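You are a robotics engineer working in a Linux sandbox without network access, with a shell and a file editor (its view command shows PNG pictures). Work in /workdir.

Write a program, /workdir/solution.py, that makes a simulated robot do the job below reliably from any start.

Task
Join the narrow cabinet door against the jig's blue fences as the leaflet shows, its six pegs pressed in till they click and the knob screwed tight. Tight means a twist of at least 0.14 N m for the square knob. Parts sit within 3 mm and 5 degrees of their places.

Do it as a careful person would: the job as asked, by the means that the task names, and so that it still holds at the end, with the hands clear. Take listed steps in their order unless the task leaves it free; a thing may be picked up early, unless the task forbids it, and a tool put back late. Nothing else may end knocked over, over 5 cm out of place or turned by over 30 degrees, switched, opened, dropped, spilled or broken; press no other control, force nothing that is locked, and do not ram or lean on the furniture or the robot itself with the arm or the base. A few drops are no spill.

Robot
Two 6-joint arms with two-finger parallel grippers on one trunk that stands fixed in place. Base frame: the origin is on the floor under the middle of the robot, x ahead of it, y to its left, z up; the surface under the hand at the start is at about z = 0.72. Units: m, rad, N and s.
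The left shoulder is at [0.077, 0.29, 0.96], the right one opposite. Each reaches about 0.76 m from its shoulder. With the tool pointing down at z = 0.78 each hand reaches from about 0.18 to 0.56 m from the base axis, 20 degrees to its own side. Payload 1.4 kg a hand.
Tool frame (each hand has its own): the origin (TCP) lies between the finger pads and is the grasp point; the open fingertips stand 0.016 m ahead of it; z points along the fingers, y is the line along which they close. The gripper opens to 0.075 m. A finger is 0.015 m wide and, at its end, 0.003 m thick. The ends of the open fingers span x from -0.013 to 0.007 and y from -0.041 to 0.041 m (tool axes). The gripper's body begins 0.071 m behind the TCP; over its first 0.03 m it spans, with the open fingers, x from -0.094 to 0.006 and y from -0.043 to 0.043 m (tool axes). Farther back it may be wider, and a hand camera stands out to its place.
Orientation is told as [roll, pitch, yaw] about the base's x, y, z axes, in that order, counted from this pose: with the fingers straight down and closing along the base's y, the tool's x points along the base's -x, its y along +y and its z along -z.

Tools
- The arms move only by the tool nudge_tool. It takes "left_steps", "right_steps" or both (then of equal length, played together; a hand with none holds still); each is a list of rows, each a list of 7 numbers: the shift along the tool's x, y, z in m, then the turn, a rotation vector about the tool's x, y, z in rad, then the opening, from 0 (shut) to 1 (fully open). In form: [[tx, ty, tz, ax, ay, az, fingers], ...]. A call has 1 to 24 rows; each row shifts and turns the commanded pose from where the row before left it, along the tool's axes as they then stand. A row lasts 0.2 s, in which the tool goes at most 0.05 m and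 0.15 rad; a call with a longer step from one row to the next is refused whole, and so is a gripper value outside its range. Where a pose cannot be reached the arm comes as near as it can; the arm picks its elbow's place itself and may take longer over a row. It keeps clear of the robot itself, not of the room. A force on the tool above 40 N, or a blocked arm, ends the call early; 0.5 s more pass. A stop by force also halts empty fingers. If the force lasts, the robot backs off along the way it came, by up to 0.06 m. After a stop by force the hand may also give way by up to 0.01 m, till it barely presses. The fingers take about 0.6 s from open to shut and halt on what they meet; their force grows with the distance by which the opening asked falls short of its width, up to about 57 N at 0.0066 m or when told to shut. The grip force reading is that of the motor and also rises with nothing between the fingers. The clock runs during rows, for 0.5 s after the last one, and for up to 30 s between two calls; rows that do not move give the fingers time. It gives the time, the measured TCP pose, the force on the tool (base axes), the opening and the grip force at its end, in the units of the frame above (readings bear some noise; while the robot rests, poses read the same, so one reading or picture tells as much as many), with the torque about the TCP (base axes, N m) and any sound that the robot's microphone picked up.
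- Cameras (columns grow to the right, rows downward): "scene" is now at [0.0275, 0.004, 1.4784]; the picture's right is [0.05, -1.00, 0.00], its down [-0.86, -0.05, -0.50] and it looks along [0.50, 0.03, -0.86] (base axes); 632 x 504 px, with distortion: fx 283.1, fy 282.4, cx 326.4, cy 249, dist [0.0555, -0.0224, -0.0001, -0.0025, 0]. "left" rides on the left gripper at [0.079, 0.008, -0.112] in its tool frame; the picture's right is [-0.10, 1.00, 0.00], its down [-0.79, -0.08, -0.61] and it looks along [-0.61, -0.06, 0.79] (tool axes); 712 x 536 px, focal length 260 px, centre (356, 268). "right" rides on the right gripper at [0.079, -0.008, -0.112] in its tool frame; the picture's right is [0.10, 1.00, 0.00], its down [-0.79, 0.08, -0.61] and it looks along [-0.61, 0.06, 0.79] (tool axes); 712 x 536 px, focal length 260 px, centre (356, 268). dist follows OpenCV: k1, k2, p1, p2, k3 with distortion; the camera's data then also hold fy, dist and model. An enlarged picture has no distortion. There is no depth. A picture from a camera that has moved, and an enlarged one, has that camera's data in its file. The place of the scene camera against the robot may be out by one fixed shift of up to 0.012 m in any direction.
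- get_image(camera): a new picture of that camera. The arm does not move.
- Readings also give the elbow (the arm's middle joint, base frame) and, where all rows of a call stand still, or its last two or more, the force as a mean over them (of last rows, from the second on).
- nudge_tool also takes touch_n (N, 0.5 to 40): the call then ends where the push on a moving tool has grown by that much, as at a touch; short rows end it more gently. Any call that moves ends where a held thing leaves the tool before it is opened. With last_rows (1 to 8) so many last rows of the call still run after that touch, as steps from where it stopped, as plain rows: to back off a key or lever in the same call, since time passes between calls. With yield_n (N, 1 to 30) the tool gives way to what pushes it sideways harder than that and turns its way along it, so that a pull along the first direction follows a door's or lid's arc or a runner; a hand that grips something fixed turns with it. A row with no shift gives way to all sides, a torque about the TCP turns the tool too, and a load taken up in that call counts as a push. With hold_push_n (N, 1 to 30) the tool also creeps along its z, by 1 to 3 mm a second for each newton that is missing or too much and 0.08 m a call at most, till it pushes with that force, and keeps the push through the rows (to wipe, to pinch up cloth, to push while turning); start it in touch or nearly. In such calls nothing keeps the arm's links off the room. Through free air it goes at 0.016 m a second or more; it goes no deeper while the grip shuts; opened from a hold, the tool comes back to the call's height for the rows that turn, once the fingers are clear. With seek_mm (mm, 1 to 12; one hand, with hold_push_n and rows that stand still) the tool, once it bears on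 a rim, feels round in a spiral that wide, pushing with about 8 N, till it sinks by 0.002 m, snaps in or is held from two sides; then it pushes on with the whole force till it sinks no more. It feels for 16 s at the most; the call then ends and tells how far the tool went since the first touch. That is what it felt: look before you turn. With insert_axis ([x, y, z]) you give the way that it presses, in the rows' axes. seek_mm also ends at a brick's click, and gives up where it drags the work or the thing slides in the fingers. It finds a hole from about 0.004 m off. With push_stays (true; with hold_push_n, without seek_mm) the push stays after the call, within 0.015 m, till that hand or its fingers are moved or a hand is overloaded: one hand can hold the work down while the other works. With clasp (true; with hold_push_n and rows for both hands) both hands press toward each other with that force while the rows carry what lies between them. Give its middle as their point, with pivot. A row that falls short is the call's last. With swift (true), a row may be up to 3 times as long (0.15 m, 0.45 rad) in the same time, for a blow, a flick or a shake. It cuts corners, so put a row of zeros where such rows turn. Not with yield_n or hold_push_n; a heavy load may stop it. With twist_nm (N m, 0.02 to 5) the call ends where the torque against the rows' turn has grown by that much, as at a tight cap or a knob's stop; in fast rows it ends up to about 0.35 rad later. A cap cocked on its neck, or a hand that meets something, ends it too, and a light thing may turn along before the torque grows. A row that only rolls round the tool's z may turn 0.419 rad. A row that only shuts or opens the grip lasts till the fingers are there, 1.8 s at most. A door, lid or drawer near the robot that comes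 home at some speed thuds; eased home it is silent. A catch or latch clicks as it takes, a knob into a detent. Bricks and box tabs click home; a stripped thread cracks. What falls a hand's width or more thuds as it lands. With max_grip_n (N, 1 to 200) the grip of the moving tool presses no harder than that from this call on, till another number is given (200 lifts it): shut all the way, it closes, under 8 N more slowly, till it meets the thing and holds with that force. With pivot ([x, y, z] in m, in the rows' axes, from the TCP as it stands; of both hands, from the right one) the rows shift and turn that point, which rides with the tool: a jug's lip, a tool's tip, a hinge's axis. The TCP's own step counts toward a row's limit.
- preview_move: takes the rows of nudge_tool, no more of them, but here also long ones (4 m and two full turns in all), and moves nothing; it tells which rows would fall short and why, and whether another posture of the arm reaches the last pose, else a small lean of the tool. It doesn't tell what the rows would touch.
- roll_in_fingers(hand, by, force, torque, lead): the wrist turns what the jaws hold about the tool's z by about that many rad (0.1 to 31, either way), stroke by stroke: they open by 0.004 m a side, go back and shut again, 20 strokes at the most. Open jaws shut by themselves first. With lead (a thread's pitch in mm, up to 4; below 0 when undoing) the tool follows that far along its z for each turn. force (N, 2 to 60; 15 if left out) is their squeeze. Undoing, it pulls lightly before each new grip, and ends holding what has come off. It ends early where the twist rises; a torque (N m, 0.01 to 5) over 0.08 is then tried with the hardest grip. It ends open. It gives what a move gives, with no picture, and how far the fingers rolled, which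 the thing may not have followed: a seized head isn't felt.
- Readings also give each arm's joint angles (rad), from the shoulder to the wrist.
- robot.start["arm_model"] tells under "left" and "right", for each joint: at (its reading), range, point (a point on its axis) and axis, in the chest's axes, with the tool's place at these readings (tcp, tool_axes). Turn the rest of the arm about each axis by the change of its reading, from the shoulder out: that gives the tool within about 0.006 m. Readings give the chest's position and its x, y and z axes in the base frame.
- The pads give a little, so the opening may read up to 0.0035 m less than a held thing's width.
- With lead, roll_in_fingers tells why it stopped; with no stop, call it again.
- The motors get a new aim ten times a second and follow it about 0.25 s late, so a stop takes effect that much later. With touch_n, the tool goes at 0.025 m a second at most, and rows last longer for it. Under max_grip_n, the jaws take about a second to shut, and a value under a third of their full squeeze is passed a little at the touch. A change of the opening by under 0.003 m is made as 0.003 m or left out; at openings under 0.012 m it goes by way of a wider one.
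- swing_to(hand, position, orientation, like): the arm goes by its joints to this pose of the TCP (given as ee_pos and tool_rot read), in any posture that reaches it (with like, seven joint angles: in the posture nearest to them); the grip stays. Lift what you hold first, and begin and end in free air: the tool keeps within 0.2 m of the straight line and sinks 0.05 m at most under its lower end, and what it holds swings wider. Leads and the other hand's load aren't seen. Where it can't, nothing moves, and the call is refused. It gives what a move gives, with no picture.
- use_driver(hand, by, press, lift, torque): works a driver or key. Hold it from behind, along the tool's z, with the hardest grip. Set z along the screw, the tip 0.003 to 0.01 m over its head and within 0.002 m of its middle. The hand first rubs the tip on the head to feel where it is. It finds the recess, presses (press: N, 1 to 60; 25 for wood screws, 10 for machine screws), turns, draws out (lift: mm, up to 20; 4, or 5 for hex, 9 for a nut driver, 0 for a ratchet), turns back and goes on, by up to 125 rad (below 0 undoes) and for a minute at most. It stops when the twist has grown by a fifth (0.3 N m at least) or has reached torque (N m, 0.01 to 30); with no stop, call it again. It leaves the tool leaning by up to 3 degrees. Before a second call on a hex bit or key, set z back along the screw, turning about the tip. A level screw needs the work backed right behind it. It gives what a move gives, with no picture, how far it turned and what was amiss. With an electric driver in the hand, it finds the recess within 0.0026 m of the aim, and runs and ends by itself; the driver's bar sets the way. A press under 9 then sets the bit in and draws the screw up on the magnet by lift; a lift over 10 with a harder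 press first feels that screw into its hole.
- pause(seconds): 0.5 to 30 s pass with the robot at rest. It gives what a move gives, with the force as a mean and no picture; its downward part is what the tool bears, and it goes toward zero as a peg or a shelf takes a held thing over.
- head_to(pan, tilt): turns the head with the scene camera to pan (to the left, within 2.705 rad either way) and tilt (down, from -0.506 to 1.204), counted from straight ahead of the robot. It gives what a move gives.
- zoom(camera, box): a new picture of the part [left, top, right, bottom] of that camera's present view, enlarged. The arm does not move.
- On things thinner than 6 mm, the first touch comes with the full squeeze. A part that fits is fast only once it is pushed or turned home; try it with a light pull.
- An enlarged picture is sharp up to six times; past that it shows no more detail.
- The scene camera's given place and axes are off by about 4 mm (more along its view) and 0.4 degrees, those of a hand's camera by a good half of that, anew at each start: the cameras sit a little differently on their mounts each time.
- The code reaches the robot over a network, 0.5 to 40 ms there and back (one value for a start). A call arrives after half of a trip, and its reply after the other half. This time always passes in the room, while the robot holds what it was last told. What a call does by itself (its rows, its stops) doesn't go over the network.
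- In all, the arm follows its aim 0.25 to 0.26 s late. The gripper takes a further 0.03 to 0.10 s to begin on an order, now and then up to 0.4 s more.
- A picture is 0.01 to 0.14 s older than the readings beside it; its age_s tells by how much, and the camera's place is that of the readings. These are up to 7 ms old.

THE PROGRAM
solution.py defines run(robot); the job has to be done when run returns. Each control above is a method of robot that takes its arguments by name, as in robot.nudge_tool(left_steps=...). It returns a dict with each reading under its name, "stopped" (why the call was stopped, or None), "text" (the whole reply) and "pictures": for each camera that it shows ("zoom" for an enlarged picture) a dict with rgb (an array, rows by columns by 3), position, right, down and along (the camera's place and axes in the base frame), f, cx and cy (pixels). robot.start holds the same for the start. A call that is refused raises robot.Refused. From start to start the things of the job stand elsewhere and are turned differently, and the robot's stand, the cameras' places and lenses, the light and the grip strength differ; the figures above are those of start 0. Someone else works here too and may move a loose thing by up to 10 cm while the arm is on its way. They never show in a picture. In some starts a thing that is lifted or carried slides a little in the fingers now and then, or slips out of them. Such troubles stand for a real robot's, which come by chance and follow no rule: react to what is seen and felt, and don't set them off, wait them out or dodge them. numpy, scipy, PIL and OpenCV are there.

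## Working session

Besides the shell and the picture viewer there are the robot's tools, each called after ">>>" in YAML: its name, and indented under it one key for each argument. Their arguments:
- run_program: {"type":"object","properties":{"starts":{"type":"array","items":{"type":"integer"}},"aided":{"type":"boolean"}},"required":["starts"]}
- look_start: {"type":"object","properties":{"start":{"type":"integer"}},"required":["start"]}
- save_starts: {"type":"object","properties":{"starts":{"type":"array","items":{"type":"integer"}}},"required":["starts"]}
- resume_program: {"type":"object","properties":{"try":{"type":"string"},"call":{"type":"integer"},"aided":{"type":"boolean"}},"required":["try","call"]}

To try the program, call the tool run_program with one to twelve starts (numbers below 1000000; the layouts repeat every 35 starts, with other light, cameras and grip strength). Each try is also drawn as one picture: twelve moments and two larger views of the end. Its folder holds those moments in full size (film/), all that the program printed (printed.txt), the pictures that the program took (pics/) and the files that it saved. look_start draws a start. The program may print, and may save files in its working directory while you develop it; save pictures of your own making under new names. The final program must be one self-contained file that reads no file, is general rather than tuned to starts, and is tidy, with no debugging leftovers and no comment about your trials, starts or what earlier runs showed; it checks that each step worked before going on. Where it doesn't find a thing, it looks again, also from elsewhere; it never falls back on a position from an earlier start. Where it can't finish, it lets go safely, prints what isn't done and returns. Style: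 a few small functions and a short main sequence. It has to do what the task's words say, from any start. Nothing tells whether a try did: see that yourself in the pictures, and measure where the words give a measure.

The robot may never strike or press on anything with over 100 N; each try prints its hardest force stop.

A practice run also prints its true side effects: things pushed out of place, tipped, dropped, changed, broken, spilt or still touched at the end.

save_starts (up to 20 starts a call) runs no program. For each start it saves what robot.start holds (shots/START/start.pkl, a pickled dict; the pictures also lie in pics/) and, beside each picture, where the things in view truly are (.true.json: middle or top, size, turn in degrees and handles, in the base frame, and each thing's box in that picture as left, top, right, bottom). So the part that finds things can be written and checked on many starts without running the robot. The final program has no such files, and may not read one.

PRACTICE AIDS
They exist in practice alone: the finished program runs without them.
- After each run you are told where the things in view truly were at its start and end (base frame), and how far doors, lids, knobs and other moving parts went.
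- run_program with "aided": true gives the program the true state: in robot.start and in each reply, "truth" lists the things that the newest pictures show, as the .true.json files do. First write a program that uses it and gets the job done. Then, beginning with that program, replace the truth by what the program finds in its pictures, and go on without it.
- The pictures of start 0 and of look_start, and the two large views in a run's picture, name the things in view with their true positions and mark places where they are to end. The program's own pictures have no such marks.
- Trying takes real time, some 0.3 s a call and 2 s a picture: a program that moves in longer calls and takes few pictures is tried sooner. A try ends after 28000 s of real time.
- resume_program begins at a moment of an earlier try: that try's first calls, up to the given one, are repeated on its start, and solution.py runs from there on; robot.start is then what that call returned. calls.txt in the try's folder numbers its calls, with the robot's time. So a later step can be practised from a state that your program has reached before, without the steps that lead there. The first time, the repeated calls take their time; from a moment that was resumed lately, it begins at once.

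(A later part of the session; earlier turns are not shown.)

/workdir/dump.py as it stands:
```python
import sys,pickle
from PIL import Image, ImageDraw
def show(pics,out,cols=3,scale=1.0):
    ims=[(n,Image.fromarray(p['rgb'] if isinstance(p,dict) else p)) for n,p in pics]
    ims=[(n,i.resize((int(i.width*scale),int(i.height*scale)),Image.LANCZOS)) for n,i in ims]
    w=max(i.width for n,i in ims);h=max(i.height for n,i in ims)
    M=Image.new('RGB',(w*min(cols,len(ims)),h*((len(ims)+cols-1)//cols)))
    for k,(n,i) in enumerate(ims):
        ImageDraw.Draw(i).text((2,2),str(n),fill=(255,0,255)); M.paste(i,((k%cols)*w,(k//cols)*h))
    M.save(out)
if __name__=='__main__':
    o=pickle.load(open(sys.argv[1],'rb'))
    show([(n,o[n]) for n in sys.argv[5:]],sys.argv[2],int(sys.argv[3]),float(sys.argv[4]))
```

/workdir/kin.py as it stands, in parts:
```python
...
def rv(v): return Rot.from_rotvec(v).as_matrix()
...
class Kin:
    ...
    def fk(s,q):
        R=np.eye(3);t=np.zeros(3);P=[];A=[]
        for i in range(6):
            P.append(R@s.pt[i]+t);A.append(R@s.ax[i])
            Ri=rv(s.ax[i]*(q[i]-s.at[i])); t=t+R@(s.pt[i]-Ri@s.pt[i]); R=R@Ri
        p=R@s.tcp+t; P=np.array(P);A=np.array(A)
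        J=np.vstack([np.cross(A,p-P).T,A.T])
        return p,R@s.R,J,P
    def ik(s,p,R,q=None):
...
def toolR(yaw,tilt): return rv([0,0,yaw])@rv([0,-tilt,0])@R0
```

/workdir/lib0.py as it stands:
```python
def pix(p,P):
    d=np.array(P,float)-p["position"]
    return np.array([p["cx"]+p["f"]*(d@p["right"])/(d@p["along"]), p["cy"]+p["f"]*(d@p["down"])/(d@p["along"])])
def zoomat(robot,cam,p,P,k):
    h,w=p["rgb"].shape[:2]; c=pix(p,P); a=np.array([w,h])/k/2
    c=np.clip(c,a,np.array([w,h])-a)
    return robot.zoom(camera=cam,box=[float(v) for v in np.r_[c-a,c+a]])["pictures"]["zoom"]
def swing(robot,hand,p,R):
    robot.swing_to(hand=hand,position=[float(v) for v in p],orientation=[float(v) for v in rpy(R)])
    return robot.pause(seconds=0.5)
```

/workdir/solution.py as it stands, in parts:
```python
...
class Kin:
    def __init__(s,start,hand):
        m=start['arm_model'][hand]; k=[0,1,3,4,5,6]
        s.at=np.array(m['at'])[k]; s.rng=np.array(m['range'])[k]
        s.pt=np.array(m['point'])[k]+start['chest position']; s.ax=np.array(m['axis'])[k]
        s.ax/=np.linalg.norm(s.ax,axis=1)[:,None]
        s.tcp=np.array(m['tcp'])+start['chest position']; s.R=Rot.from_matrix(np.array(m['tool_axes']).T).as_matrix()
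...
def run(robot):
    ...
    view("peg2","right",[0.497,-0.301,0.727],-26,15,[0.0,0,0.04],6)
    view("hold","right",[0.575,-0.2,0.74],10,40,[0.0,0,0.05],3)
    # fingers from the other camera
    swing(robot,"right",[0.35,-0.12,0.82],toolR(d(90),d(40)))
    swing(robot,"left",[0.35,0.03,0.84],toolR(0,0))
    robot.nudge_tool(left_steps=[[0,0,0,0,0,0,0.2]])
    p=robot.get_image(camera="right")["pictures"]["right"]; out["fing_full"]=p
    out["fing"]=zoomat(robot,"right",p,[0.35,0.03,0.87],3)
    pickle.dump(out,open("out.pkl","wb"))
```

View /workdir/tmp/a.png

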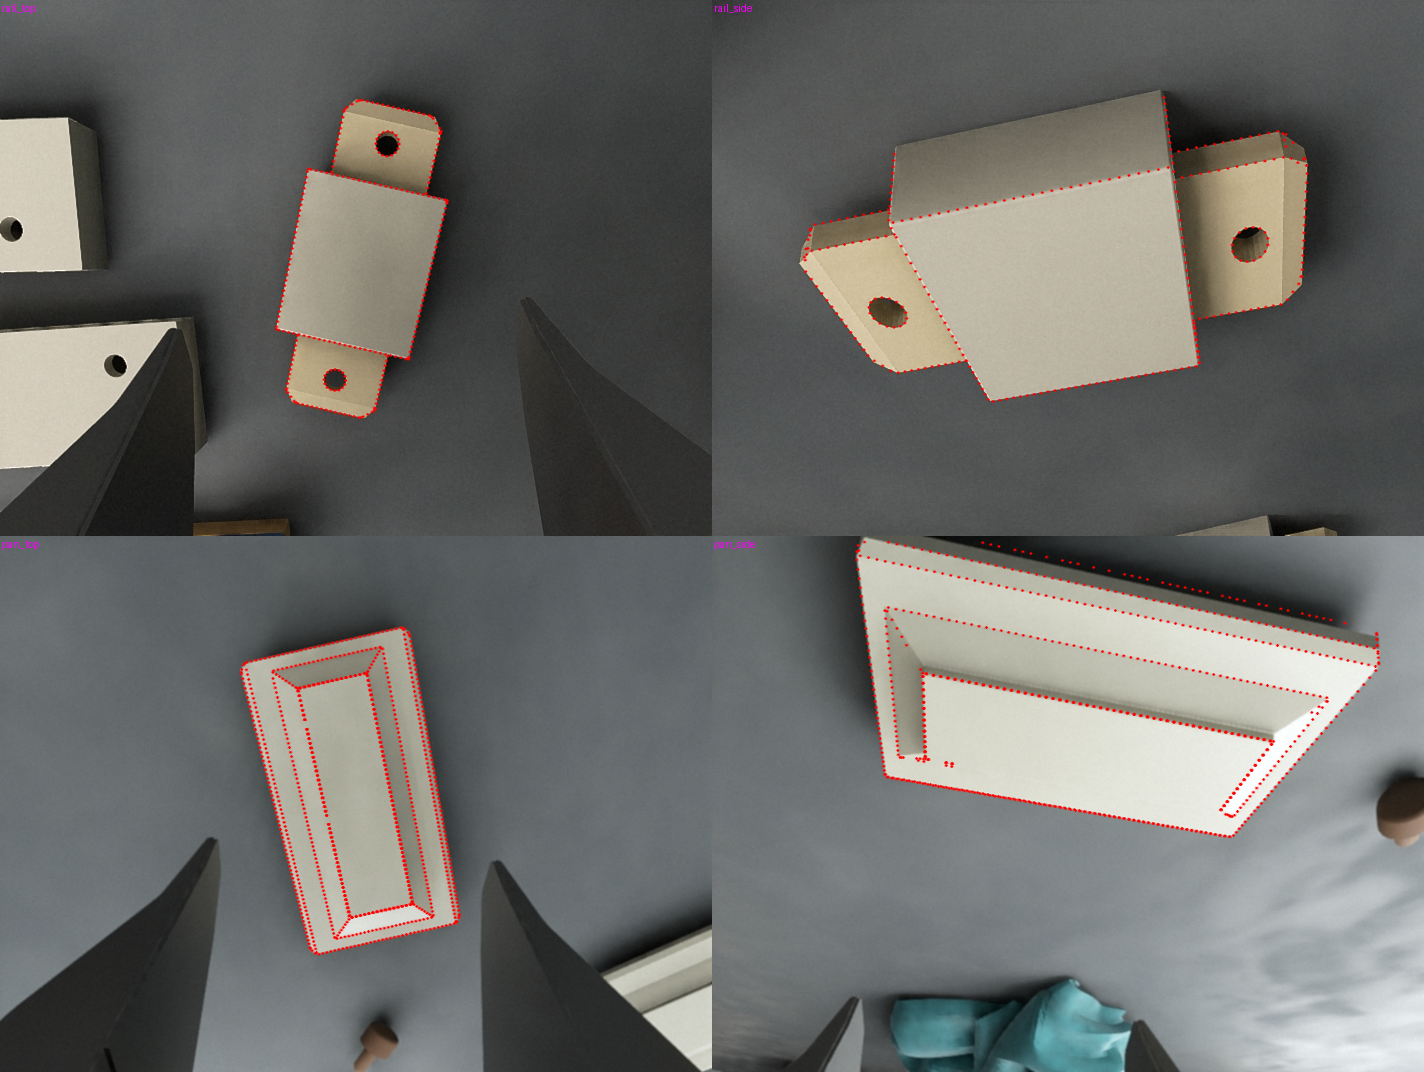

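```bash
cd /workdir
cat kin.py lib0.py > solution.py; cat >> solution.py <<'EOF'
import pickle,time
def run(robot):
    out={"views":[],"start":{k:v for k,v in robot.start.items() if k!="pictures"}}
    d=np.radians; rng=np.random.default_rng(1); t0=time.time()
    park={"left":([0.15,0.55,1.02],toolR(0.9,0)),"right":([0.15,-0.55,1.02],toolR(-0.9,0))}
    for h in park: swing(robot,h,*park[h])
    robot.head_to(pan=0.0,tilt=1.04)
    r=robot.get_image(camera="scene"); p=r["pictures"]["scene"]; out["truth"]=r["truth"]; out["scene"]=p
    st=max((t for t in r["truth"] if t["name"]=="door stile"),key=lambda t:t["centre"][0])
    J=np.array(st["centre"])+[0.13,0,0]
    out["zooms"]=[zoomat(robot,"scene",p,J+[-0.07,y,0],3.5) for y in(-0.25,0,0.25)]
    for h,sg in(("left",1),("right",-1)):
        K=Kin(robot.start,h); n=0
        while n<26:
            P=J+[rng.uniform(-0.2,0.0),rng.uniform(-0.2,0.2),rng.uniform(0.09,0.12)]
            az=np.arctan2(P[1]-0.3*sg,P[0]-0.06)
            R=toolR(az+rng.uniform(-1.7,1.7),d(rng.uniform(-40,45)))
            v=R@[-0.61,0,0.79]; c=P+R@[0.079,0,-0.112]; hit=c+v*(0.73-c[2])/min(v[2],-0.5)
            if abs(hit[0]-J[0])>0.15 or abs(hit[1]-J[1])>0.2: continue
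            q,e=K.ik(P,R,np.array([0,0.6,1.6,0.6,1.57,0]))
            if e>1e-3 or q[2]<0.6 or K.fk(q)[3][5][0]>J[0]+0.05: continue
            try: r=swing(robot,h,P,R)
            except robot.Refused as e: continue
            n+=1
            pic=robot.get_image(camera=h)["pictures"][h]
            out["views"].append((h,{a:b for a,b in r.items() if a not in("pictures","truth")},pic,P,R))
        r=swing(robot,h,[J[0]-0.09,J[1]-0.0*sg if h=="left" else min(J[1]-0.08,-0.05),0.80],toolR(-sg*0.5,d(25)))
        out["fing_"+h]=robot.zoom(camera=h,box=[267,170,445,304])["pictures"]["zoom"]; out["fing_"+h]["r"]={a:b for a,b in r.items() if a not in("pictures","truth")}
        swing(robot,h,*park[h])
    # side view of the gripper from the head camera
    r=swing(robot,"left",[0.30,-0.05,1.12],rv([0,-0.6,0])@np.array([[1.,0,0],[0,0,-1],[0,1,0]]))
    robot.nudge_tool(left_steps=[[0,0,0,0,0,0,0]]*4); r=robot.pause(seconds=0.5)
    out["side"]=zoomat(robot,"scene",p,[0.3,0.02,1.12],2.5); out["side2"]=zoomat(robot,"scene",p,[0.3,-0.04,1.12],6); out["side"]["r"]={a:b for a,b in r.items() if a not in("pictures","truth")}
    pickle.dump(out,open("out.pkl","wb")); print("real",time.time()-t0)
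EOF
python3 - <<'EOF'
import re
s=open('/workdir/solution.py').read()
a=s.index("    # side view"); b=s.index("    pickle.dump(out")
s=s[:a]+"    try:\n"+"".join("    "+l+"\n" for l in s[a:b].splitlines())+"    except robot.Refused as e: print(e)\n"+s[b:]
open('/workdir/solution.py','w').write(s)
EOF
```

```text
(no output)
```

>>> run_program:
  starts: [0,3,7]
  aided: true

```text
start 0: the program ran to its end; ended at 135 s after 176 calls; force stops 0; side effects: none; picture: runs/008_start0/film.png
truly, at the start (base frame, m): door stile middle [0.411, 0.11, 0.729], turned -90.0 degrees; door stile middle [0.344, 0.085, 0.729], turned 87.0 degrees; door rail middle [0.398, 0.464, 0.729], turned -99.0 degrees; door rail middle [0.378, 0.33, 0.729], turned -107.0 degrees; knob rail middle [0.51, 0.411, 0.735], turned 42.0 degrees; raised panel middle [0.399, -0.322, 0.729], turned -159.0 degrees; raised panel middle [0.452, -0.163, 0.729], turned -57.0 degrees; walnut peg middle [0.573, -0.091, 0.727], turned 126.0 degrees; walnut peg middle [0.55, -0.18, 0.737], turned -90.0 degrees; walnut peg middle [0.497, -0.301, 0.727], turned 64.0 degrees; walnut peg middle [0.61, -0.093, 0.727], turned -129.0 degrees; walnut peg middle [0.6, -0.18, 0.737], turned -90.0 degrees; walnut peg middle [0.6, -0.226, 0.737], turned -90.0 degrees; square knob middle [0.665, 0.387, 0.732], turned 21.0 degrees; peg holder middle [0.575, -0.18, 0.729], turned -90.0 degrees
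truly, at the end (base frame, m): door stile middle [0.411, 0.11, 0.729], turned -90.0 degrees; door stile middle [0.344, 0.085, 0.729], turned 87.0 degrees; door rail middle [0.398, 0.464, 0.729], turned -99.0 degrees; door rail middle [0.378, 0.33, 0.729], turned -107.0 degrees; knob rail middle [0.51, 0.411, 0.735], turned 42.0 degrees; raised panel middle [0.399, -0.322, 0.729], turned -159.0 degrees; raised panel middle [0.452, -0.163, 0.729], turned -57.0 degrees; walnut peg middle [0.573, -0.091, 0.727], turned 126.0 degrees; walnut peg middle [0.55, -0.18, 0.737], turned -90.0 degrees; walnut peg middle [0.497, -0.301, 0.727], turned 64.0 degrees; walnut peg middle [0.61, -0.093, 0.727], turned -129.0 degrees; walnut peg middle [0.6, -0.18, 0.737], turned -90.0 degrees; walnut peg middle [0.6, -0.226, 0.737], turned -90.0 degrees; square knob middle [0.665, 0.387, 0.732], turned 21.0 degrees
it found no way there; nothing moved
real 153.29259252548218

start 3: the program ran to its end; ended at 138 s after 177 calls; force stops 0; side effects: none; picture: runs/008_start3/film.png
truly, at the start (base frame, m): door stile middle [0.32, 0.05, 0.729], turned -90.0 degrees; door stile middle [0.226, 0.014, 0.729], turned 89.0 degrees; door rail middle [0.3, 0.378, 0.729], turned -131.0 degrees; door rail middle [0.27, 0.264, 0.729], turned -88.0 degrees; knob rail middle [0.457, 0.359, 0.735], turned -158.0 degrees; raised panel middle [0.243, -0.247, 0.729], turned -106.0 degrees; raised panel middle [0.343, -0.196, 0.729], turned -104.0 degrees; walnut peg middle [0.447, -0.154, 0.727], turned 101.0 degrees; walnut peg middle [0.45, -0.23, 0.737], turned -90.0 degrees; walnut peg middle [0.348, -0.325, 0.727], turned 42.0 degrees; walnut peg middle [0.585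, -0.09, 0.727], turned 30.0 degrees; walnut peg middle [0.599, -0.201, 0.727], turned 115.0 degrees; walnut peg middle [0.625, -0.274, 0.727], turned 168.0 degrees; square knob middle [0.533, 0.374, 0.732], turned 20.0 degrees; peg holder middle [0.475, -0.23, 0.729], turned -90.0 degrees
truly, at the end (base frame, m): door stile middle [0.32, 0.05, 0.729], turned -90.0 degrees; door stile middle [0.226, 0.014, 0.729], turned 89.0 degrees; door rail middle [0.3, 0.378, 0.729], turned -131.0 degrees; door rail middle [0.27, 0.264, 0.729], turned -88.0 degrees; knob rail middle [0.457, 0.359, 0.735], turned -158.0 degrees; raised panel middle [0.243, -0.247, 0.729], turned -106.0 degrees; raised panel middle [0.343, -0.196, 0.729], turned -104.0 degrees; walnut peg middle [0.447, -0.154, 0.727], turned 101.0 degrees; walnut peg middle [0.45, -0.23, 0.737], turned -90.0 degrees; walnut peg middle [0.348, -0.325, 0.727], turned 42.0 degrees; walnut peg middle [0.585, -0.09, 0.727], turned 30.0 degrees; walnut peg middle [0.599, -0.201, 0.727], turned 115.0 degrees; walnut peg middle [0.625, -0.274, 0.727], turned 168.0 degrees; square knob middle [0.533, 0.374, 0.732], turned 20.0 degrees; small teal t-shirt middle [0.437, -0.661, 0.746], its own corners (two of the hem, then the upper outer ends) [[0.455, -0.669, 0.721], [0.421, -0.61, 0.721], [0.399, -0.574, 0.725], [0.503, -0.734, 0.721]], the middle of its top edge [0.437, -0.546, 0.721], 24% lying open
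it found no way there; nothing moved
real 156.18990302085876

start 7: the program ran to its end; ended at 134 s after 176 calls; force stops 0; side effects: none; picture: runs/008_start7/film.png
truly, at the start (base frame, m): door stile middle [0.362, -0.038, 0.729], turned -90.0 degrees; door stile middle [0.294, -0.082, 0.729], turned 91.0 degrees; door rail middle [0.56, 0.301, 0.729], turned 54.0 degrees; door rail middle [0.291, 0.202, 0.729], turned 35.0 degrees; knob rail middle [0.347, 0.316, 0.735], turned 12.0 degrees; raised panel middle [0.309, -0.426, 0.729], turned -103.0 degrees; raised panel middle [0.416, -0.465, 0.729], turned 73.0 degrees; walnut peg middle [0.311, -0.309, 0.727], turned 138.0 degrees; walnut peg middle [0.375, -0.289, 0.727], turned -127.0 degrees; walnut peg middle [0.549, -0.256, 0.727], turned 179.0 degrees; walnut peg middle [0.637, -0.312, 0.727], turned 87.0 degrees; walnut peg middle [0.652, -0.402, 0.727], turned 79.0 degrees; square knob middle [0.452, 0.215, 0.732], turned -15.0 degrees; peg holder middle [0.525, -0.33, 0.729], turned -90.0 degrees; right hall chest top drawer middle [0.628, 0.7, 0.705], slid to 0.0 (shut 0.0, open 0.25)
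truly, at the end (base frame, m): door stile middle [0.355, 0.031, 0.729], turned -90.0 degrees; door stile middle [0.294, -0.082, 0.729], turned 91.0 degrees; door rail middle [0.56, 0.301, 0.729], turned 54.0 degrees; door rail middle [0.291, 0.202, 0.729], turned 35.0 degrees; knob rail middle [0.347, 0.316, 0.735], turned 12.0 degrees; raised panel middle [0.309, -0.426, 0.729], turned -103.0 degrees; raised panel middle [0.416, -0.465, 0.729], turned 73.0 degrees; walnut peg middle [0.311, -0.309, 0.727], turned 138.0 degrees; walnut peg middle [0.375, -0.289, 0.727], turned -127.0 degrees; walnut peg middle [0.54, -0.454, 0.727], turned 0.0 degrees; walnut peg middle [0.549, -0.256, 0.727], turned 179.0 degrees; walnut peg middle [0.637, -0.312, 0.727], turned 87.0 degrees; walnut peg middle [0.652, -0.402, 0.727], turned 79.0 degrees; square knob middle [0.452, 0.215, 0.732], turned -15.0 degrees
truly, parts that move: right hall chest top drawer slides from 0 (shut) to 250 (open) mm: 0 at the start, 0 to 0 on the way, 0 at the end
it found no way there; nothing moved
real 150.91951060295105
```

```bash
ls /workdir/runs
```

```text
003_start0
004_start0
004_start1
004_start10
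004_start11
004_start2
004_start3
004_start4
004_start5
004_start6
004_start7
004_start8
004_start9
005_start0
006_start0
007_start0
008_start0
008_start3
008_start7
```

```bash
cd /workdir
mkdir -p src; cat > src/00_head.py <<'EOF'
"""Join the narrow cabinet door on its jig: frame, six pegs, knob.

The head camera finds the things; the hand cameras, matched against edge models of the things, tell where the
soft arms truly are.  Lengths are in m and angles in rad, except in the shapes, which are given in mm.
"""
import itertools

import cv2
import numpy as np
from scipy.spatial import ConvexHull
from scipy.spatial.transform import Rotation

TABLE = 0.72
BOARD = TABLE + 0.012
DOOR_TOP = BOARD + 0.019
UP = np.array([0.0, 0.0, 1.0])
FINGERS_DOWN = np.diag([-1.0, 1.0, -1.0])
RANDOM = np.random.default_rng(0)
DEG = np.pi / 180


class Trouble(Exception):
    """A step did not work out."""


# ---------------------------------------------------------------- poses

def turn(vector):
    return cv2.Rodrigues(np.asarray(vector, float))[0]


def pose(place=(0, 0, 0), axes=np.eye(3)):
    T = np.eye(4)
    T[:3, :3], T[:3, 3] = axes, place
    return T


def flat(x, y, z=0.0, yaw=0.0):
    return pose((x, y, z), turn((0, 0, yaw)))


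def inverse(T):
    return pose(-T[:3, :3].T @ T[:3, 3], T[:3, :3].T)


def apply(T, points):
    return np.asarray(points, float) @ T[:3, :3].T + T[:3, 3]


def shifted(T, by):
    return pose(T[:3, 3] + by, T[:3, :3])


def twisted(T, twist):
    """T shifted by twist[:3] and turned about its own origin by twist[3:], both in the outer axes."""
    return pose(T[:3, 3] + twist[:3], turn(twist[3:]) @ T[:3, :3])


def twist_to(start, end):
    return np.r_[end[:3, 3] - start[:3, 3], Rotation.from_matrix(end[:3, :3] @ start[:3, :3].T).as_rotvec()]


def heading(T):
    return np.arctan2(T[1, 0], T[0, 0])


def wrap(angle, period=2 * np.pi):
    return (angle + period / 2) % period - period / 2


def norm(v):
    return np.linalg.norm(v, axis=-1)


def tool_axes(yaw, tilt, lean=0.0):
    """Fingers down, then pointed ahead by tilt (the camera sinks), leant sideways and turned to yaw."""
    return turn((0, 0, yaw)) @ turn((lean, 0, 0)) @ turn((0, -tilt, 0)) @ FINGERS_DOWN

EOF
cat > src/10_shapes.py <<'EOF'

# ---------------------------------------------------------------- shapes

def box(x0, x1, y0, y1, z0, z1):
    return np.array(list(itertools.product((x0, x1), (y0, y1), (z0, z1))), float)


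def slab(half_x, half_y, z0, z1):
    return box(-half_x, half_x, -half_y, half_y, z0, z1)


def ring(radius, z, x=0.0, y=0.0, corners=16):
    a = np.arange(corners) * 2 * np.pi / corners
    return np.c_[x + radius * np.cos(a), y + radius * np.sin(a), np.full(corners, z)]


def lathe(*profile):
    return np.vstack([ring(radius, z, corners=20) for radius, z in profile])


class Shape:
    """Convex solids and circles drawn on them, with points along every edge that a picture may show."""

    def __init__(self, solids, circles=(), step=2.0, floor=-np.inf):
        self.planes, edges = [], []
        for corners in solids:
            hull = ConvexHull(corners)
            self.planes.append(np.unique(hull.equations.round(5), axis=0) * (1, 1, 1, 0.001))
            faces = hull.equations[:, :3]
            for i, k in itertools.product(range(len(faces)), range(3)):
                j = hull.neighbors[i, k]
                if j > i and faces[i] @ faces[j] < 0.9995:
                    edges.append((*corners[np.delete(hull.simplices[i], k)], faces[i], faces[j]))
        for circle in circles:
            edges += [(a, b, UP, -UP) for a, b in zip(circle, np.roll(circle, 1, 0))]
        samples = []
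        for a, b, one, other in edges:
            count = max(1, round(norm(b - a) / step))
            if max(a[2], b[2]) > floor:
                samples += [((a + (b - a) * (k + 0.5) / count) / 1000, (b - a) / norm(b - a), one, other)
                            for k in range(count)]
        self.points, self.tangents, self.one, self.other = np.array(samples).transpose(1, 0, 2)
        self.creases = (self.one * self.other).sum(1) < 0.85
        self.corners = np.vstack(solids) / 1000
        self.radius = norm(self.corners).max()

    def outline(self, eye):
        """Which points lie on a crease or on the silhouette, seen from the eye."""
        rays = eye - self.points
        one, other = (rays * self.one).sum(1) > 0, (rays * self.other).sum(1) > 0
        return (one != other) | (self.creases & one)

    def hides(self, points, eye):
        hidden = np.zeros(len(points), bool)
        for planes in self.planes:
            near = points @ planes[:, :3].T + planes[:, 3] + 2e-4
            rise = planes[:, :3] @ eye + planes[:, 3] + 2e-4 - near
            t = -near / np.where(np.abs(rise) < 1e-12, 1e-12, rise)
            hidden |= np.where(rise < 0, t, 0).max(1).clip(0) < np.where(rise >= 0, t, 1).min(1).clip(max=1)
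        return hidden

    def distance(self, points):
        """A lower bound on how far the points are from the shape; below zero inside."""
        return np.min([(points @ planes[:, :3].T + planes[:, 3]).max(-1) for planes in self.planes], 0)


RAIL_SOLIDS = [slab(23, 20, 0, 19), np.vstack([slab(41.5, 14, 6.2, 12.8), slab(45.2, 10.4, 7.6, 11.4)])]
RAIL_HOLES = [ring(3.3, 12.8, x) for x in (-35, 35)]
SHAPES = {
    "jig": Shape([box(-165, 20, -350, 24, 0, 12), box(0, 20, -350, 24, 12, 24.3), box(-165, 0, 0, 24, 12, 24.3)],
                 [ring(4, 24.3, x, y) for x, y in ((11, 13), (11, -165), (11, -335), (-144.5, 13))], step=4),
    "stile": Shape([slab(21, 165, 0, 19)], [ring(3.3, 19, -9, y) for y in (-145, 0, 145)], step=3, floor=0),
    "rail": Shape(RAIL_SOLIDS, RAIL_HOLES, floor=0),
    "knob rail": Shape(RAIL_SOLIDS + [lathe((2, 19), (2, 30), (1.2, 31))], RAIL_HOLES, floor=0),
    "panel": Shape([np.vstack([slab(27, 52, 6.5, 12.8), slab(29, 50, 8, 11.5)]),
                    np.vstack([slab(19, 47.6, 12.8, 12.8), slab(11.6, 39.7, 18.7, 19)])]),
    "knob": Shape([slab(14.8, 14.8, 17, 24.8), lathe((10, 0), (10, 2), (5, 5)), lathe((4.5, 5), (4.5, 17))],
                  step=1.5),
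    "holder": Shape([slab(45, 66, 0, 18)], step=3, floor=0),
    "peg": Shape([lathe((7, -5), (7, 3.3), (6.2, 4.4), (3, 5)), lathe((1.7, -17), (3, -14.6), (3, -5))], step=1),
}


class Thing:
    def __init__(self, kind, T, shape=None):
        self.kind, self.pose, self.shape = kind, T, shape or SHAPES[kind]
        self.match = 0.0

    @property
    def place(self):
        return self.pose[:3, 3]


FINGER = Shape([np.vstack([box(-2, 7, -0.5, 3.5, 17, 17), box(-15, 8, -0.5, 9, -1, -1)]),
                np.vstack([box(-15, 8, -0.5, 9, -1, -1), box(-75, 8, -0.5, 40, -62, -62)])])
PALM = Shape([box(-96, 9, -62, 62, -200, -56)])


def gripper_things(tool, width):
    """The fingers and the palm, as things that hide others."""
    mirror = np.diag([1.0, -1, 1, 1])
    return [Thing("palm", tool, PALM)] + [Thing("finger", tool @ side @ pose((0, width / 2, 0)), FINGER)
                                          for side in (np.eye(4), mirror)]

EOF
cat > src/20_fit.py <<'EOF'

# ---------------------------------------------------------------- matching shapes to pictures

class Picture:
    def __init__(self, data):
        self.rgb, self.f, self.centre = data["rgb"], data["f"], np.array([data["cx"], data["cy"]])
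        self.size = np.array(self.rgb.shape[1::-1])
        self.told = pose(data["position"],
                         Rotation.from_matrix(np.c_[data["right"], data["down"], data["along"]]).as_matrix())
        self.tone = cv2.GaussianBlur(np.log(self.rgb.astype(np.float32) + 25), (0, 0), 0.9)

    def pixels(self, camera, points):
        seen = apply(inverse(camera), points)
        return seen[..., :2] / seen[..., 2:].clip(0.005) * self.f + self.centre

    def within(self, pixels, margin=3):
        return ((pixels > margin) & (pixels < self.size - 1 - margin)).all(-1)

    def edge_distances(self):
        """For each of eight directions, how many pixels it is to the next edge that faces about that way."""
        dx, dy = (cv2.Sobel(self.tone, cv2.CV_32F, *order) for order in ((1, 0), (0, 1)))
        channel = (dx ** 2 + dy ** 2).argmax(2)[..., None]
        dx, dy = (np.take_along_axis(d, channel, 2)[..., 0] for d in (dx, dy))
        edges = cv2.Canny((dx * 1000).astype(np.int16), (dy * 1000).astype(np.int16), 120, 240, L2gradient=True) > 0
        angle = np.arctan2(dy, dx)
        return np.array([cv2.distanceTransform(
            np.uint8(~(edges & (np.abs(wrap(angle - k * np.pi / 8, np.pi)) < 0.36))), cv2.DIST_L2, 3)
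            for k in range(8)])

    def find_edges(self, pixels, normals, reach):
        """How far along its normal each pixel lies from the likeliest edge, and how strong that edge is."""
        steps = np.arange(-reach - 2.0, reach + 3)
        line = pixels[:, None] + normals[:, None] * steps[:, None]
        along = normals[:, None, ::-1] * (1, -1)
        profile = sum(cv2.remap(self.tone, (line + along * k).astype(np.float32), None, cv2.INTER_LINEAR,
                                borderMode=cv2.BORDER_REPLICATE) for k in (-1.5, 0, 1.5)) / 3
        slope = norm(profile[:, 2:] - profile[:, :-2]) / 2
        before, here, after = slope[:, :-2], slope[:, 1:-1], slope[:, 2:]
        merit = np.sqrt(here) * (here > before) * (here >= after) * np.exp(-0.8 * (steps[2:-2] / reach) ** 2)
        best = np.arange(len(pixels)), merit.argmax(1)
        bend = np.minimum(before[best] - 2 * here[best] + after[best], -1e-9)
        return steps[2:-2][best[1]] + ((before[best] - after[best]) / bend / 2).clip(-1, 1), here[best] * (merit[best] > 0)


def spread(*sigmas):
    """A square root of a twist's covariance, without the directions that are fixed."""
    return np.diag(sigmas)[:, np.array(sigmas) > 0]


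def sliding(shift, angle):
    return spread(shift, shift, 0, 0, 0, angle)


FIXED = np.zeros((6, 0))


class Fit:
    """Moves a camera and some things, each within its spread, till their edges lie on those in the pictures.

    The camera sits at `mount` on a carrier; `loose` pairs things with spreads; `cover` only hides edges.
    """

    def __init__(self, pictures, carrier, mount, doubt, loose, cover=()):
        self.pictures, self.mount, self.cover = pictures, mount, list(cover)
        self.things = [thing for thing, _ in loose]
        self.starts = [carrier] + [thing.pose for thing in self.things]
        self.roots = [doubt] + [root for _, root in loose]
        ends = np.cumsum([0] + [root.shape[1] for root in self.roots])
        self.spans = [slice(a, b) for a, b in zip(ends, ends[1:])]
        self.guess = np.zeros(ends[-1])
        self.information = np.eye(ends[-1])
        self.matches = [0.0] * len(self.things)

    def poses(self):
        return [twisted(T, root @ self.guess[span]) for T, root, span in zip(self.starts, self.roots, self.spans)]

    def visible(self):
        carrier, *poses = self.poses()
        eye = (carrier @ self.mount)[:3, 3]
        blockers = [(t.shape, T) for t, T in zip(self.things, poses)] + [(t.shape, t.pose) for t in self.cover]
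        result = []
        for thing, T in zip(self.things, poses):
            chosen = np.flatnonzero(thing.shape.outline(apply(inverse(T), eye)))
            for shape, at in blockers:
                back = np.linalg.inv(at)
                chosen = chosen[~shape.hides(apply(back @ T, thing.shape.points[chosen]), apply(back, eye))]
            result.append(chosen)
        return result

    def project(self, picture, visible):
        """Pixels, normals, sizes of a mm in pixels, owners and derivatives by the guess of the edge points."""
        carrier, *poses = self.poses()
        camera, parts = carrier @ self.mount, []
        for k, (thing, T, chosen) in enumerate(zip(self.things, poses, visible)):
            points = apply(T, thing.shape.points[chosen])
            seen = apply(inverse(camera), points)
            depth = seen[:, 2:].clip(0.005)
            by_place = (camera[:3, :2].T - (seen[:, :2] / depth)[..., None] * camera[:3, 2]) * (picture.f / depth)[..., None]
            tangents = np.einsum("nij,nj->ni", by_place, thing.shape.tangents[chosen] @ T[:3, :3].T)
            slope = np.zeros((len(points), 2, len(self.guess)))
            for index, origin, sign in ((0, carrier, -1), (k + 1, T, 1)):
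                by_turn = np.cross((points - origin[:3, 3])[:, None], by_place)
                slope[..., self.spans[index]] = sign * np.concatenate([by_place, by_turn], 2) @ self.roots[index]
            pixels = picture.pixels(camera, points)
            keep = picture.within(pixels) & (seen[:, 2] > 0.02) & (norm(tangents) > 0.25 * picture.f / depth[:, 0])
            normals = tangents[:, ::-1] * (1, -1) / norm(tangents).clip(1e-9)[:, None]
            parts.append([a[keep] for a in (pixels, normals, picture.f / depth[:, 0] / 1000, np.full(len(keep), k), slope)])
        return [np.concatenate(column) for column in zip(*parts)]

    def search(self, tries=1200):
        """Annealed random search over the whole spread, in the first picture."""
        picture = self.pictures[0]
        pixels, normals, _, owner, slope = self.project(picture, self.visible())
        if len(pixels) < 10:
            return self
        share = np.bincount(owner)[owner] ** -0.5
        some = RANDOM.choice(len(pixels), min(300, len(pixels)), replace=False, p=share / share.sum())
        pixels, normals, slope = pixels[some], normals[some], slope[some]
        facing = np.round(np.arctan2(normals[:, 1], normals[:, 0]) * 8 / np.pi).astype(int) % 8
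        distances = picture.edge_distances()
        across = np.einsum("ni,nik->nk", normals, slope)
        stiffness = across.T @ across / len(across)
        guesses = RANDOM.normal(size=(tries, len(self.guess))) * 1.3
        guesses[0] = self.guess
        for blur in np.geomspace(max(3.0, np.trace(stiffness) ** 0.5 / 2.5), 2, 9):
            moved = pixels + ((guesses - self.guess) @ slope.reshape(-1, len(self.guess)).T).reshape(tries, -1, 2)
            column, row = moved.clip(0, picture.size - 1).round().astype(int).transpose(2, 0, 1)
            closeness = np.exp(-0.5 * (distances[facing, row, column] / blur) ** 2).mean(1)
            score = 70 * closeness - 0.5 * (guesses ** 2).sum(1)
            best = guesses[score.argmax()]
            odds = np.exp((score - score.max()) / 2.5)
            step = np.linalg.cholesky(np.linalg.inv(4 * np.eye(len(best)) + 1.5 * stiffness / blur ** 2))
            guesses = guesses[RANDOM.choice(tries, tries, p=odds / odds.sum())] + RANDOM.normal(size=guesses.shape) @ step.T
            guesses[0] = best
        self.guess = best
        return self

    def refine(self, reaches=(7, 5, 4, 3, 3)):
        """Robust least squares on the nearest edges; also tells how much of each thing lies on an edge."""
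        for count, reach in enumerate(reaches):
            if count % 2 == 0:
                visible = self.visible()
            rows = []
            for picture in self.pictures:
                pixels, normals, scale, owner, slope = self.project(picture, visible)
                if len(pixels):
                    offset, strength = picture.find_edges(pixels, normals, reach)
                    rows.append((offset, strength, np.hypot(0.5, 0.15 * scale), owner, np.einsum("ni,nik->nk", normals, slope)))
            if not rows:
                return self
            offset, strength, noise, owner, slope = (np.concatenate(column) for column in zip(*rows))
            trust = ((strength - 0.012) / 0.025).clip(0, 1)
            change = np.zeros_like(self.guess)
            for _ in range(4):
                miss = offset - slope @ change
                weight = trust / (noise ** 2 + miss ** 2 * (3 / reach) ** 2) / 8
                self.information = np.eye(len(change)) + slope.T @ (slope * weight[:, None])
                change = np.linalg.solve(self.information, slope.T @ (weight * offset) - self.guess)
            self.guess = self.guess + change
        on_edge = (strength > 0.018) & (np.abs(offset - slope @ change) < 2 * noise)
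        self.matches = [on_edge[owner == k].sum() / max(20, (owner == k).sum()) for k in range(len(self.things))]
        self.counts = np.bincount(owner, on_edge, len(self.things))
        return self

    def keep(self):
        """Gives the things their fitted poses and returns the carrier's."""
        carrier, *poses = self.poses()
        for thing, T, match in zip(self.things, poses, self.matches):
            thing.pose, thing.match = T, match
        return carrier

EOF
cat > dev.py <<'EOF'
import glob,pickle,sys,time,os
import numpy as np
np.set_printoptions(precision=2,suppress=True,linewidth=200)
for f in sorted(glob.glob('/workdir/src/[0-8]*.py')): exec(compile(open(f).read(),f,'exec'))
from dump import show
def overlay(fit,k=0):
    pic=fit.pictures[k]; im=pic.rgb.copy(); u=fit.project(pic,fit.visible())[0]
    for w in u: cv2.circle(im,(int(w[0]*16),int(w[1]*16)),12,(255,0,0),-1,cv2.LINE_AA,4)
    return im
KIND={'door stile':('stile',90),'door rail':('rail',90),'knob rail':('knob rail',90),'raised panel':('panel',90),'square knob':('knob',0),'peg holder':('holder',90)}
def from_truth(truth):
    out=[]
    for t in truth:
        if t['name'] in KIND:
            k,a=KIND[t['name']]; out.append(Thing(k,flat(*t['centre'][:2],round(t['foot_top_z'][0],3),(t['yaw']+a)*DEG)))
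    return out
def read_pose(r,h): return pose(r[h+'_ee_pos'],Rotation.from_euler('xyz',r[h+'_tool_rot']).as_matrix()@FINGERS_DOWN)
EOF
cat > t_views.py <<'EOF'
from dev import *
for st in sys.argv[1:]:
    o=pickle.load(open(f'runs/008_start{st}/out.pkl','rb'))
    things=from_truth(o['truth']); s1=max((t for t in things if t.kind=='stile'),key=lambda t:t.place[0])
    pics=[Picture(p) for p in o['zooms']]; pics=[pics[1],pics[0],pics[2]]
    carrier=pose((0.45,0.05,0.73)); mount=inverse(carrier)@pics[0].told
    jig=Thing('jig',flat(s1.place[0]+0.214,s1.place[1]+0.165,TABLE))
    f=Fit(pics,carrier,mount,spread(.008,.008,.008,.005,.005,.005),[(t,sliding(.0004,.005)) for t in things]).search().refine(); c2=f.keep()
    f=Fit(pics[:1],c2,mount,FIXED,[(jig,sliding(.02,.03))],things).search(3000).refine(); f.keep()
    f=Fit(pics,c2,mount,spread(.003,.003,.003,.005,.005,.005),[(jig,sliding(.002,.01))]+[(t,sliding(.0004,.005)) for t in things]).refine(); c2=f.keep()
    print(st,twist_to(carrier,c2)*1000,jig.place*1000,heading(jig.pose)/DEG,np.array(f.matches))
    res=[];ims=[]
    for h,r,p,P,R in o['views']:
        t0=time.time()
        pic=Picture(p); T=read_pose(r,h); mount=inverse(T)@pic.told
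        f=Fit([pic],T,mount,spread(.005,.005,.005,.04,.04,.04),[(jig,FIXED)]+[(t,FIXED) for t in things if not(st=='7' and t is s1)],gripper_things(T,0.075))
        f.search().refine()
        T2=f.poses()[0]; tw=twist_to(T,T2); cov=f.roots[0]@np.linalg.inv(f.information)@f.roots[0].T
        res.append((h,np.array(r[h+'_joint angles']),T,T2,cov,f.matches[0],mount)); ims.append((f'{len(ims)} {f.matches[0]:.2f}',overlay(f)))
        if len(res)%4==0 or f.matches[0]<0.6: print(len(res)-1,h,tw[:3]*1000,tw[3:]/DEG,np.sqrt(np.diag(cov))*1000,round(f.matches[0],2),round(time.time()-t0,2))
    pickle.dump((o['start'],res),open(f'tmp/views{st}.pkl','wb'))
    if st=='0': show(ims[:6]+[('fl',o['fing_left']),('fr',o['fing_right'])],'tmp/a.png',4,0.65)
EOF
python3 t_views.py 0 3 7
```

```text
0 [-5.48  3.24 -4.1   3.34  3.67  5.44] [625.47 275.27 720.  ] -0.05348062597430803 [0.95 0.95 1.   0.96 0.97 0.9  0.6  0.68 0.73]
3 left [-2.37  4.51 -5.05] [1.34 2.54 1.28] [0.18 0.37 0.14 0.65 0.96 0.69] 0.92 0.32
7 left [ 2.96  8.44 -4.51] [1.14 1.75 1.29] [0.13 0.2  0.2  0.69 0.73 0.7 ] 0.9 0.31
11 left [ 2.95  9.27 -7.97] [2.1  1.71 1.1 ] [0.08 0.12 0.12 0.38 0.91 0.36] 0.95 0.31
15 left [ 1.02  4.93 -3.28] [1.12 2.22 1.4 ] [0.13 0.18 0.09 0.61 0.99 0.29] 0.93 0.3
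19 left [3.09 1.19 1.6 ] [1.05 1.66 1.38] [0.22 0.21 0.2  1.16 2.24 0.39] 0.75 0.31
23 left [ 2.82  8.96 -6.88] [1.91 2.08 1.33] [0.06 0.14 0.1  0.44 0.78 0.31] 0.88 0.34
27 right [ 2.6  -1.29 -5.69] [-1.96  0.02  2.1 ] [0.14 0.15 0.16 0.55 1.21 0.35] 0.9 0.42
31 right [ 3.32 -1.72 -7.21] [-2.31 -0.88  1.51] [0.11 0.13 0.23 0.55 0.98 0.54] 0.85 0.34
35 right [ 4.41 -3.2  -5.28] [-1.11 -0.35  2.48] [0.2  0.24 0.14 0.51 1.69 0.33] 0.87 0.36
39 right [ 1.66 -2.88 -7.52] [-1.96 -0.46  2.47] [0.12 0.2  0.24 0.85 1.65 0.49] 0.92 0.32
43 right [ 1.82 -1.87 -7.62] [-1.65 -1.09  2.13] [0.15 0.28 0.25 2.01 1.41 0.73] 0.95 0.31
47 right [ 3.5  -1.72 -7.27] [-2.7  -0.25  1.26] [0.11 0.13 0.16 0.59 0.94 0.39] 0.9 0.31
51 right [ 1.67  0.51 -8.02] [-2.2  -0.63  1.35] [0.13 0.11 0.12 0.5  0.72 0.57] 0.74 0.31
3 [-0.71 -5.06 -4.71 -1.23  4.58 -3.1 ] [525.51 225.31 720.  ] -0.07425427748361567 [0.96 0.97 1.   0.97 0.91 0.89 0.81 0.82 0.69]
3 left [-7.04 -3.85 -0.85] [-0.93 -0.52 -1.59] [0.13 0.17 0.17 0.87 1.38 0.4 ] 0.9 0.32
7 left [-9.43 -4.97  0.78] [-0.66 -0.51 -1.05] [0.21 0.5  0.22 0.87 1.08 1.3 ] 0.84 0.32
11 left [-8.7  -3.51 -1.42] [-0.72 -0.6  -1.46] [0.09 0.14 0.16 0.91 1.1  0.58] 0.89 0.33
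15 left [-4.14 -2.43  2.2 ] [-1.03 -1.64 -1.27] [0.14 0.21 0.09 0.65 1.09 0.31] 0.91 0.34
19 left [-1.79 -1.62  0.6 ] [-1.5  -2.29 -1.09] [0.12 0.18 0.08 0.59 0.92 0.25] 0.93 0.33
23 left [-2.79 -0.77  2.39] [-1.14 -3.25 -0.86] [0.21 0.25 0.12 0.75 1.29 0.42] 0.96 0.31
27 right [ 5.61 -2.05 -4.14] [-1.37 -0.35  3.98] [0.17 0.4  0.19 1.97 1.28 0.88] 0.96 0.31
31 right [ 1.93 -1.16 -2.01] [-1.04 -1.64  2.86] [0.13 0.1  0.12 0.44 0.67 0.46] 0.87 0.33
35 right [ 4.98 -3.31 -2.31] [-0.48 -0.03  3.82] [0.29 0.17 0.12 0.61 2.55 0.36] 0.98 0.3
39 right [ 1.56 -5.81 -5.19] [-0.34 -1.19  3.37] [0.11 0.17 0.08 0.6  0.84 0.21] 0.83 0.34
43 right [ 5.32  0.02 -1.48] [-0.65  1.69  3.1 ] [0.2  0.24 0.17 2.36 1.7  0.64] 0.83 0.34
47 right [ 0.63 -5.43 -3.93] [-1.74  0.18  3.76] [0.09 0.26 0.1  0.94 1.03 0.41] 0.9 0.33
51 right [-0.51 -4.12 -1.8 ] [-1.21  0.43  3.77] [0.18 0.2  0.13 1.36 1.51 0.48] 0.92 0.32
7 [  7.35  -3.25 -11.42   2.69   6.1    1.3 ] [575.43 125.24 720.  ] -0.05028471789826333 [0.88 0.94 0.99 0.98 0.92 0.86 0.77 0.76 0.82]
3 left [ 5.96 11.45 -0.5 ] [ 4.14  3.07 -3.08] [0.19 0.37 0.24 2.05 1.52 0.9 ] 0.82 0.29
7 left [-1.27  1.65 -1.36] [ 7.69  0.58 -0.41] [0.24 0.88 0.41 1.94 2.32 1.5 ] 0.47 0.29
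8 left [-4.82 15.38 -6.84] [ 5.5  -1.63 -2.99] [0.22 0.39 0.21 1.18 2.19 0.52] 0.55 0.3
11 left [ 5.04 19.02 -8.15] [ 7.    2.47 -2.55] [0.1  0.19 0.14 0.56 0.81 0.45] 0.78 0.3
12 left [  4.13   9.09 -10.09] [ 7.9   0.06 -1.58] [0.17 0.43 0.2  0.93 1.57 0.73] 0.32 0.31
13 left [10.16 11.3   7.81] [ 3.7   3.64 -3.44] [0.16 0.19 0.24 1.11 1.17 0.42] 0.0 0.3
14 left [-0.29 -2.38 -2.53] [ 0.77  1.19 -0.27] [0.34 0.73 0.42 1.27 1.43 1.44] 0.3 0.3
15 left [ 1.89 -2.47  2.67] [ 1.35  4.36 -1.22] [0.51 1.56 1.45 5.82 6.32 2.56] 0.28 0.29
19 left [ 9.47 16.62 -1.02] [ 5.7   1.99 -3.15] [0.2  0.25 0.29 1.5  1.52 0.66] 0.93 0.28
23 left [ 0.8  14.57 -7.55] [ 6.13  4.21 -2.36] [0.11 0.23 0.17 0.82 1.12 0.65] 0.93 0.4
27 right [0.8  3.43 2.05] [ 0.31 -1.81 -1.37] [0.19 0.27 0.33 0.76 1.55 0.58] 0.96 0.29
31 right [ 2.93 -2.13 -2.35] [-1.22 -1.49 -1.18] [0.27 0.22 0.24 0.78 1.77 0.46] 0.94 0.28
35 right [ 2.55  0.85 -3.9 ] [-0.99 -1.7  -1.15] [0.18 0.24 0.16 0.81 1.26 0.34] 0.82 0.3
39 right [ 0.3   3.48 -4.38] [-0.4  -2.5  -1.38] [0.39 0.34 0.52 2.98 3.19 1.  ] 0.4 0.27
43 right [-2.83  1.26  0.14] [-0.58 -1.44 -1.26] [0.25 0.25 0.14 1.05 1.25 0.7 ] 0.96 0.29
47 right [ 3.04  2.37 -0.29] [-0.07 -2.16 -1.33] [0.12 0.17 0.1  0.57 0.96 0.32] 0.97 0.3
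51 right [ 4.09 -0.33  0.95] [-0.42 -2.11 -1.48] [0.25 0.28 0.13 1.02 1.55 0.48] 0.98 0.29
```

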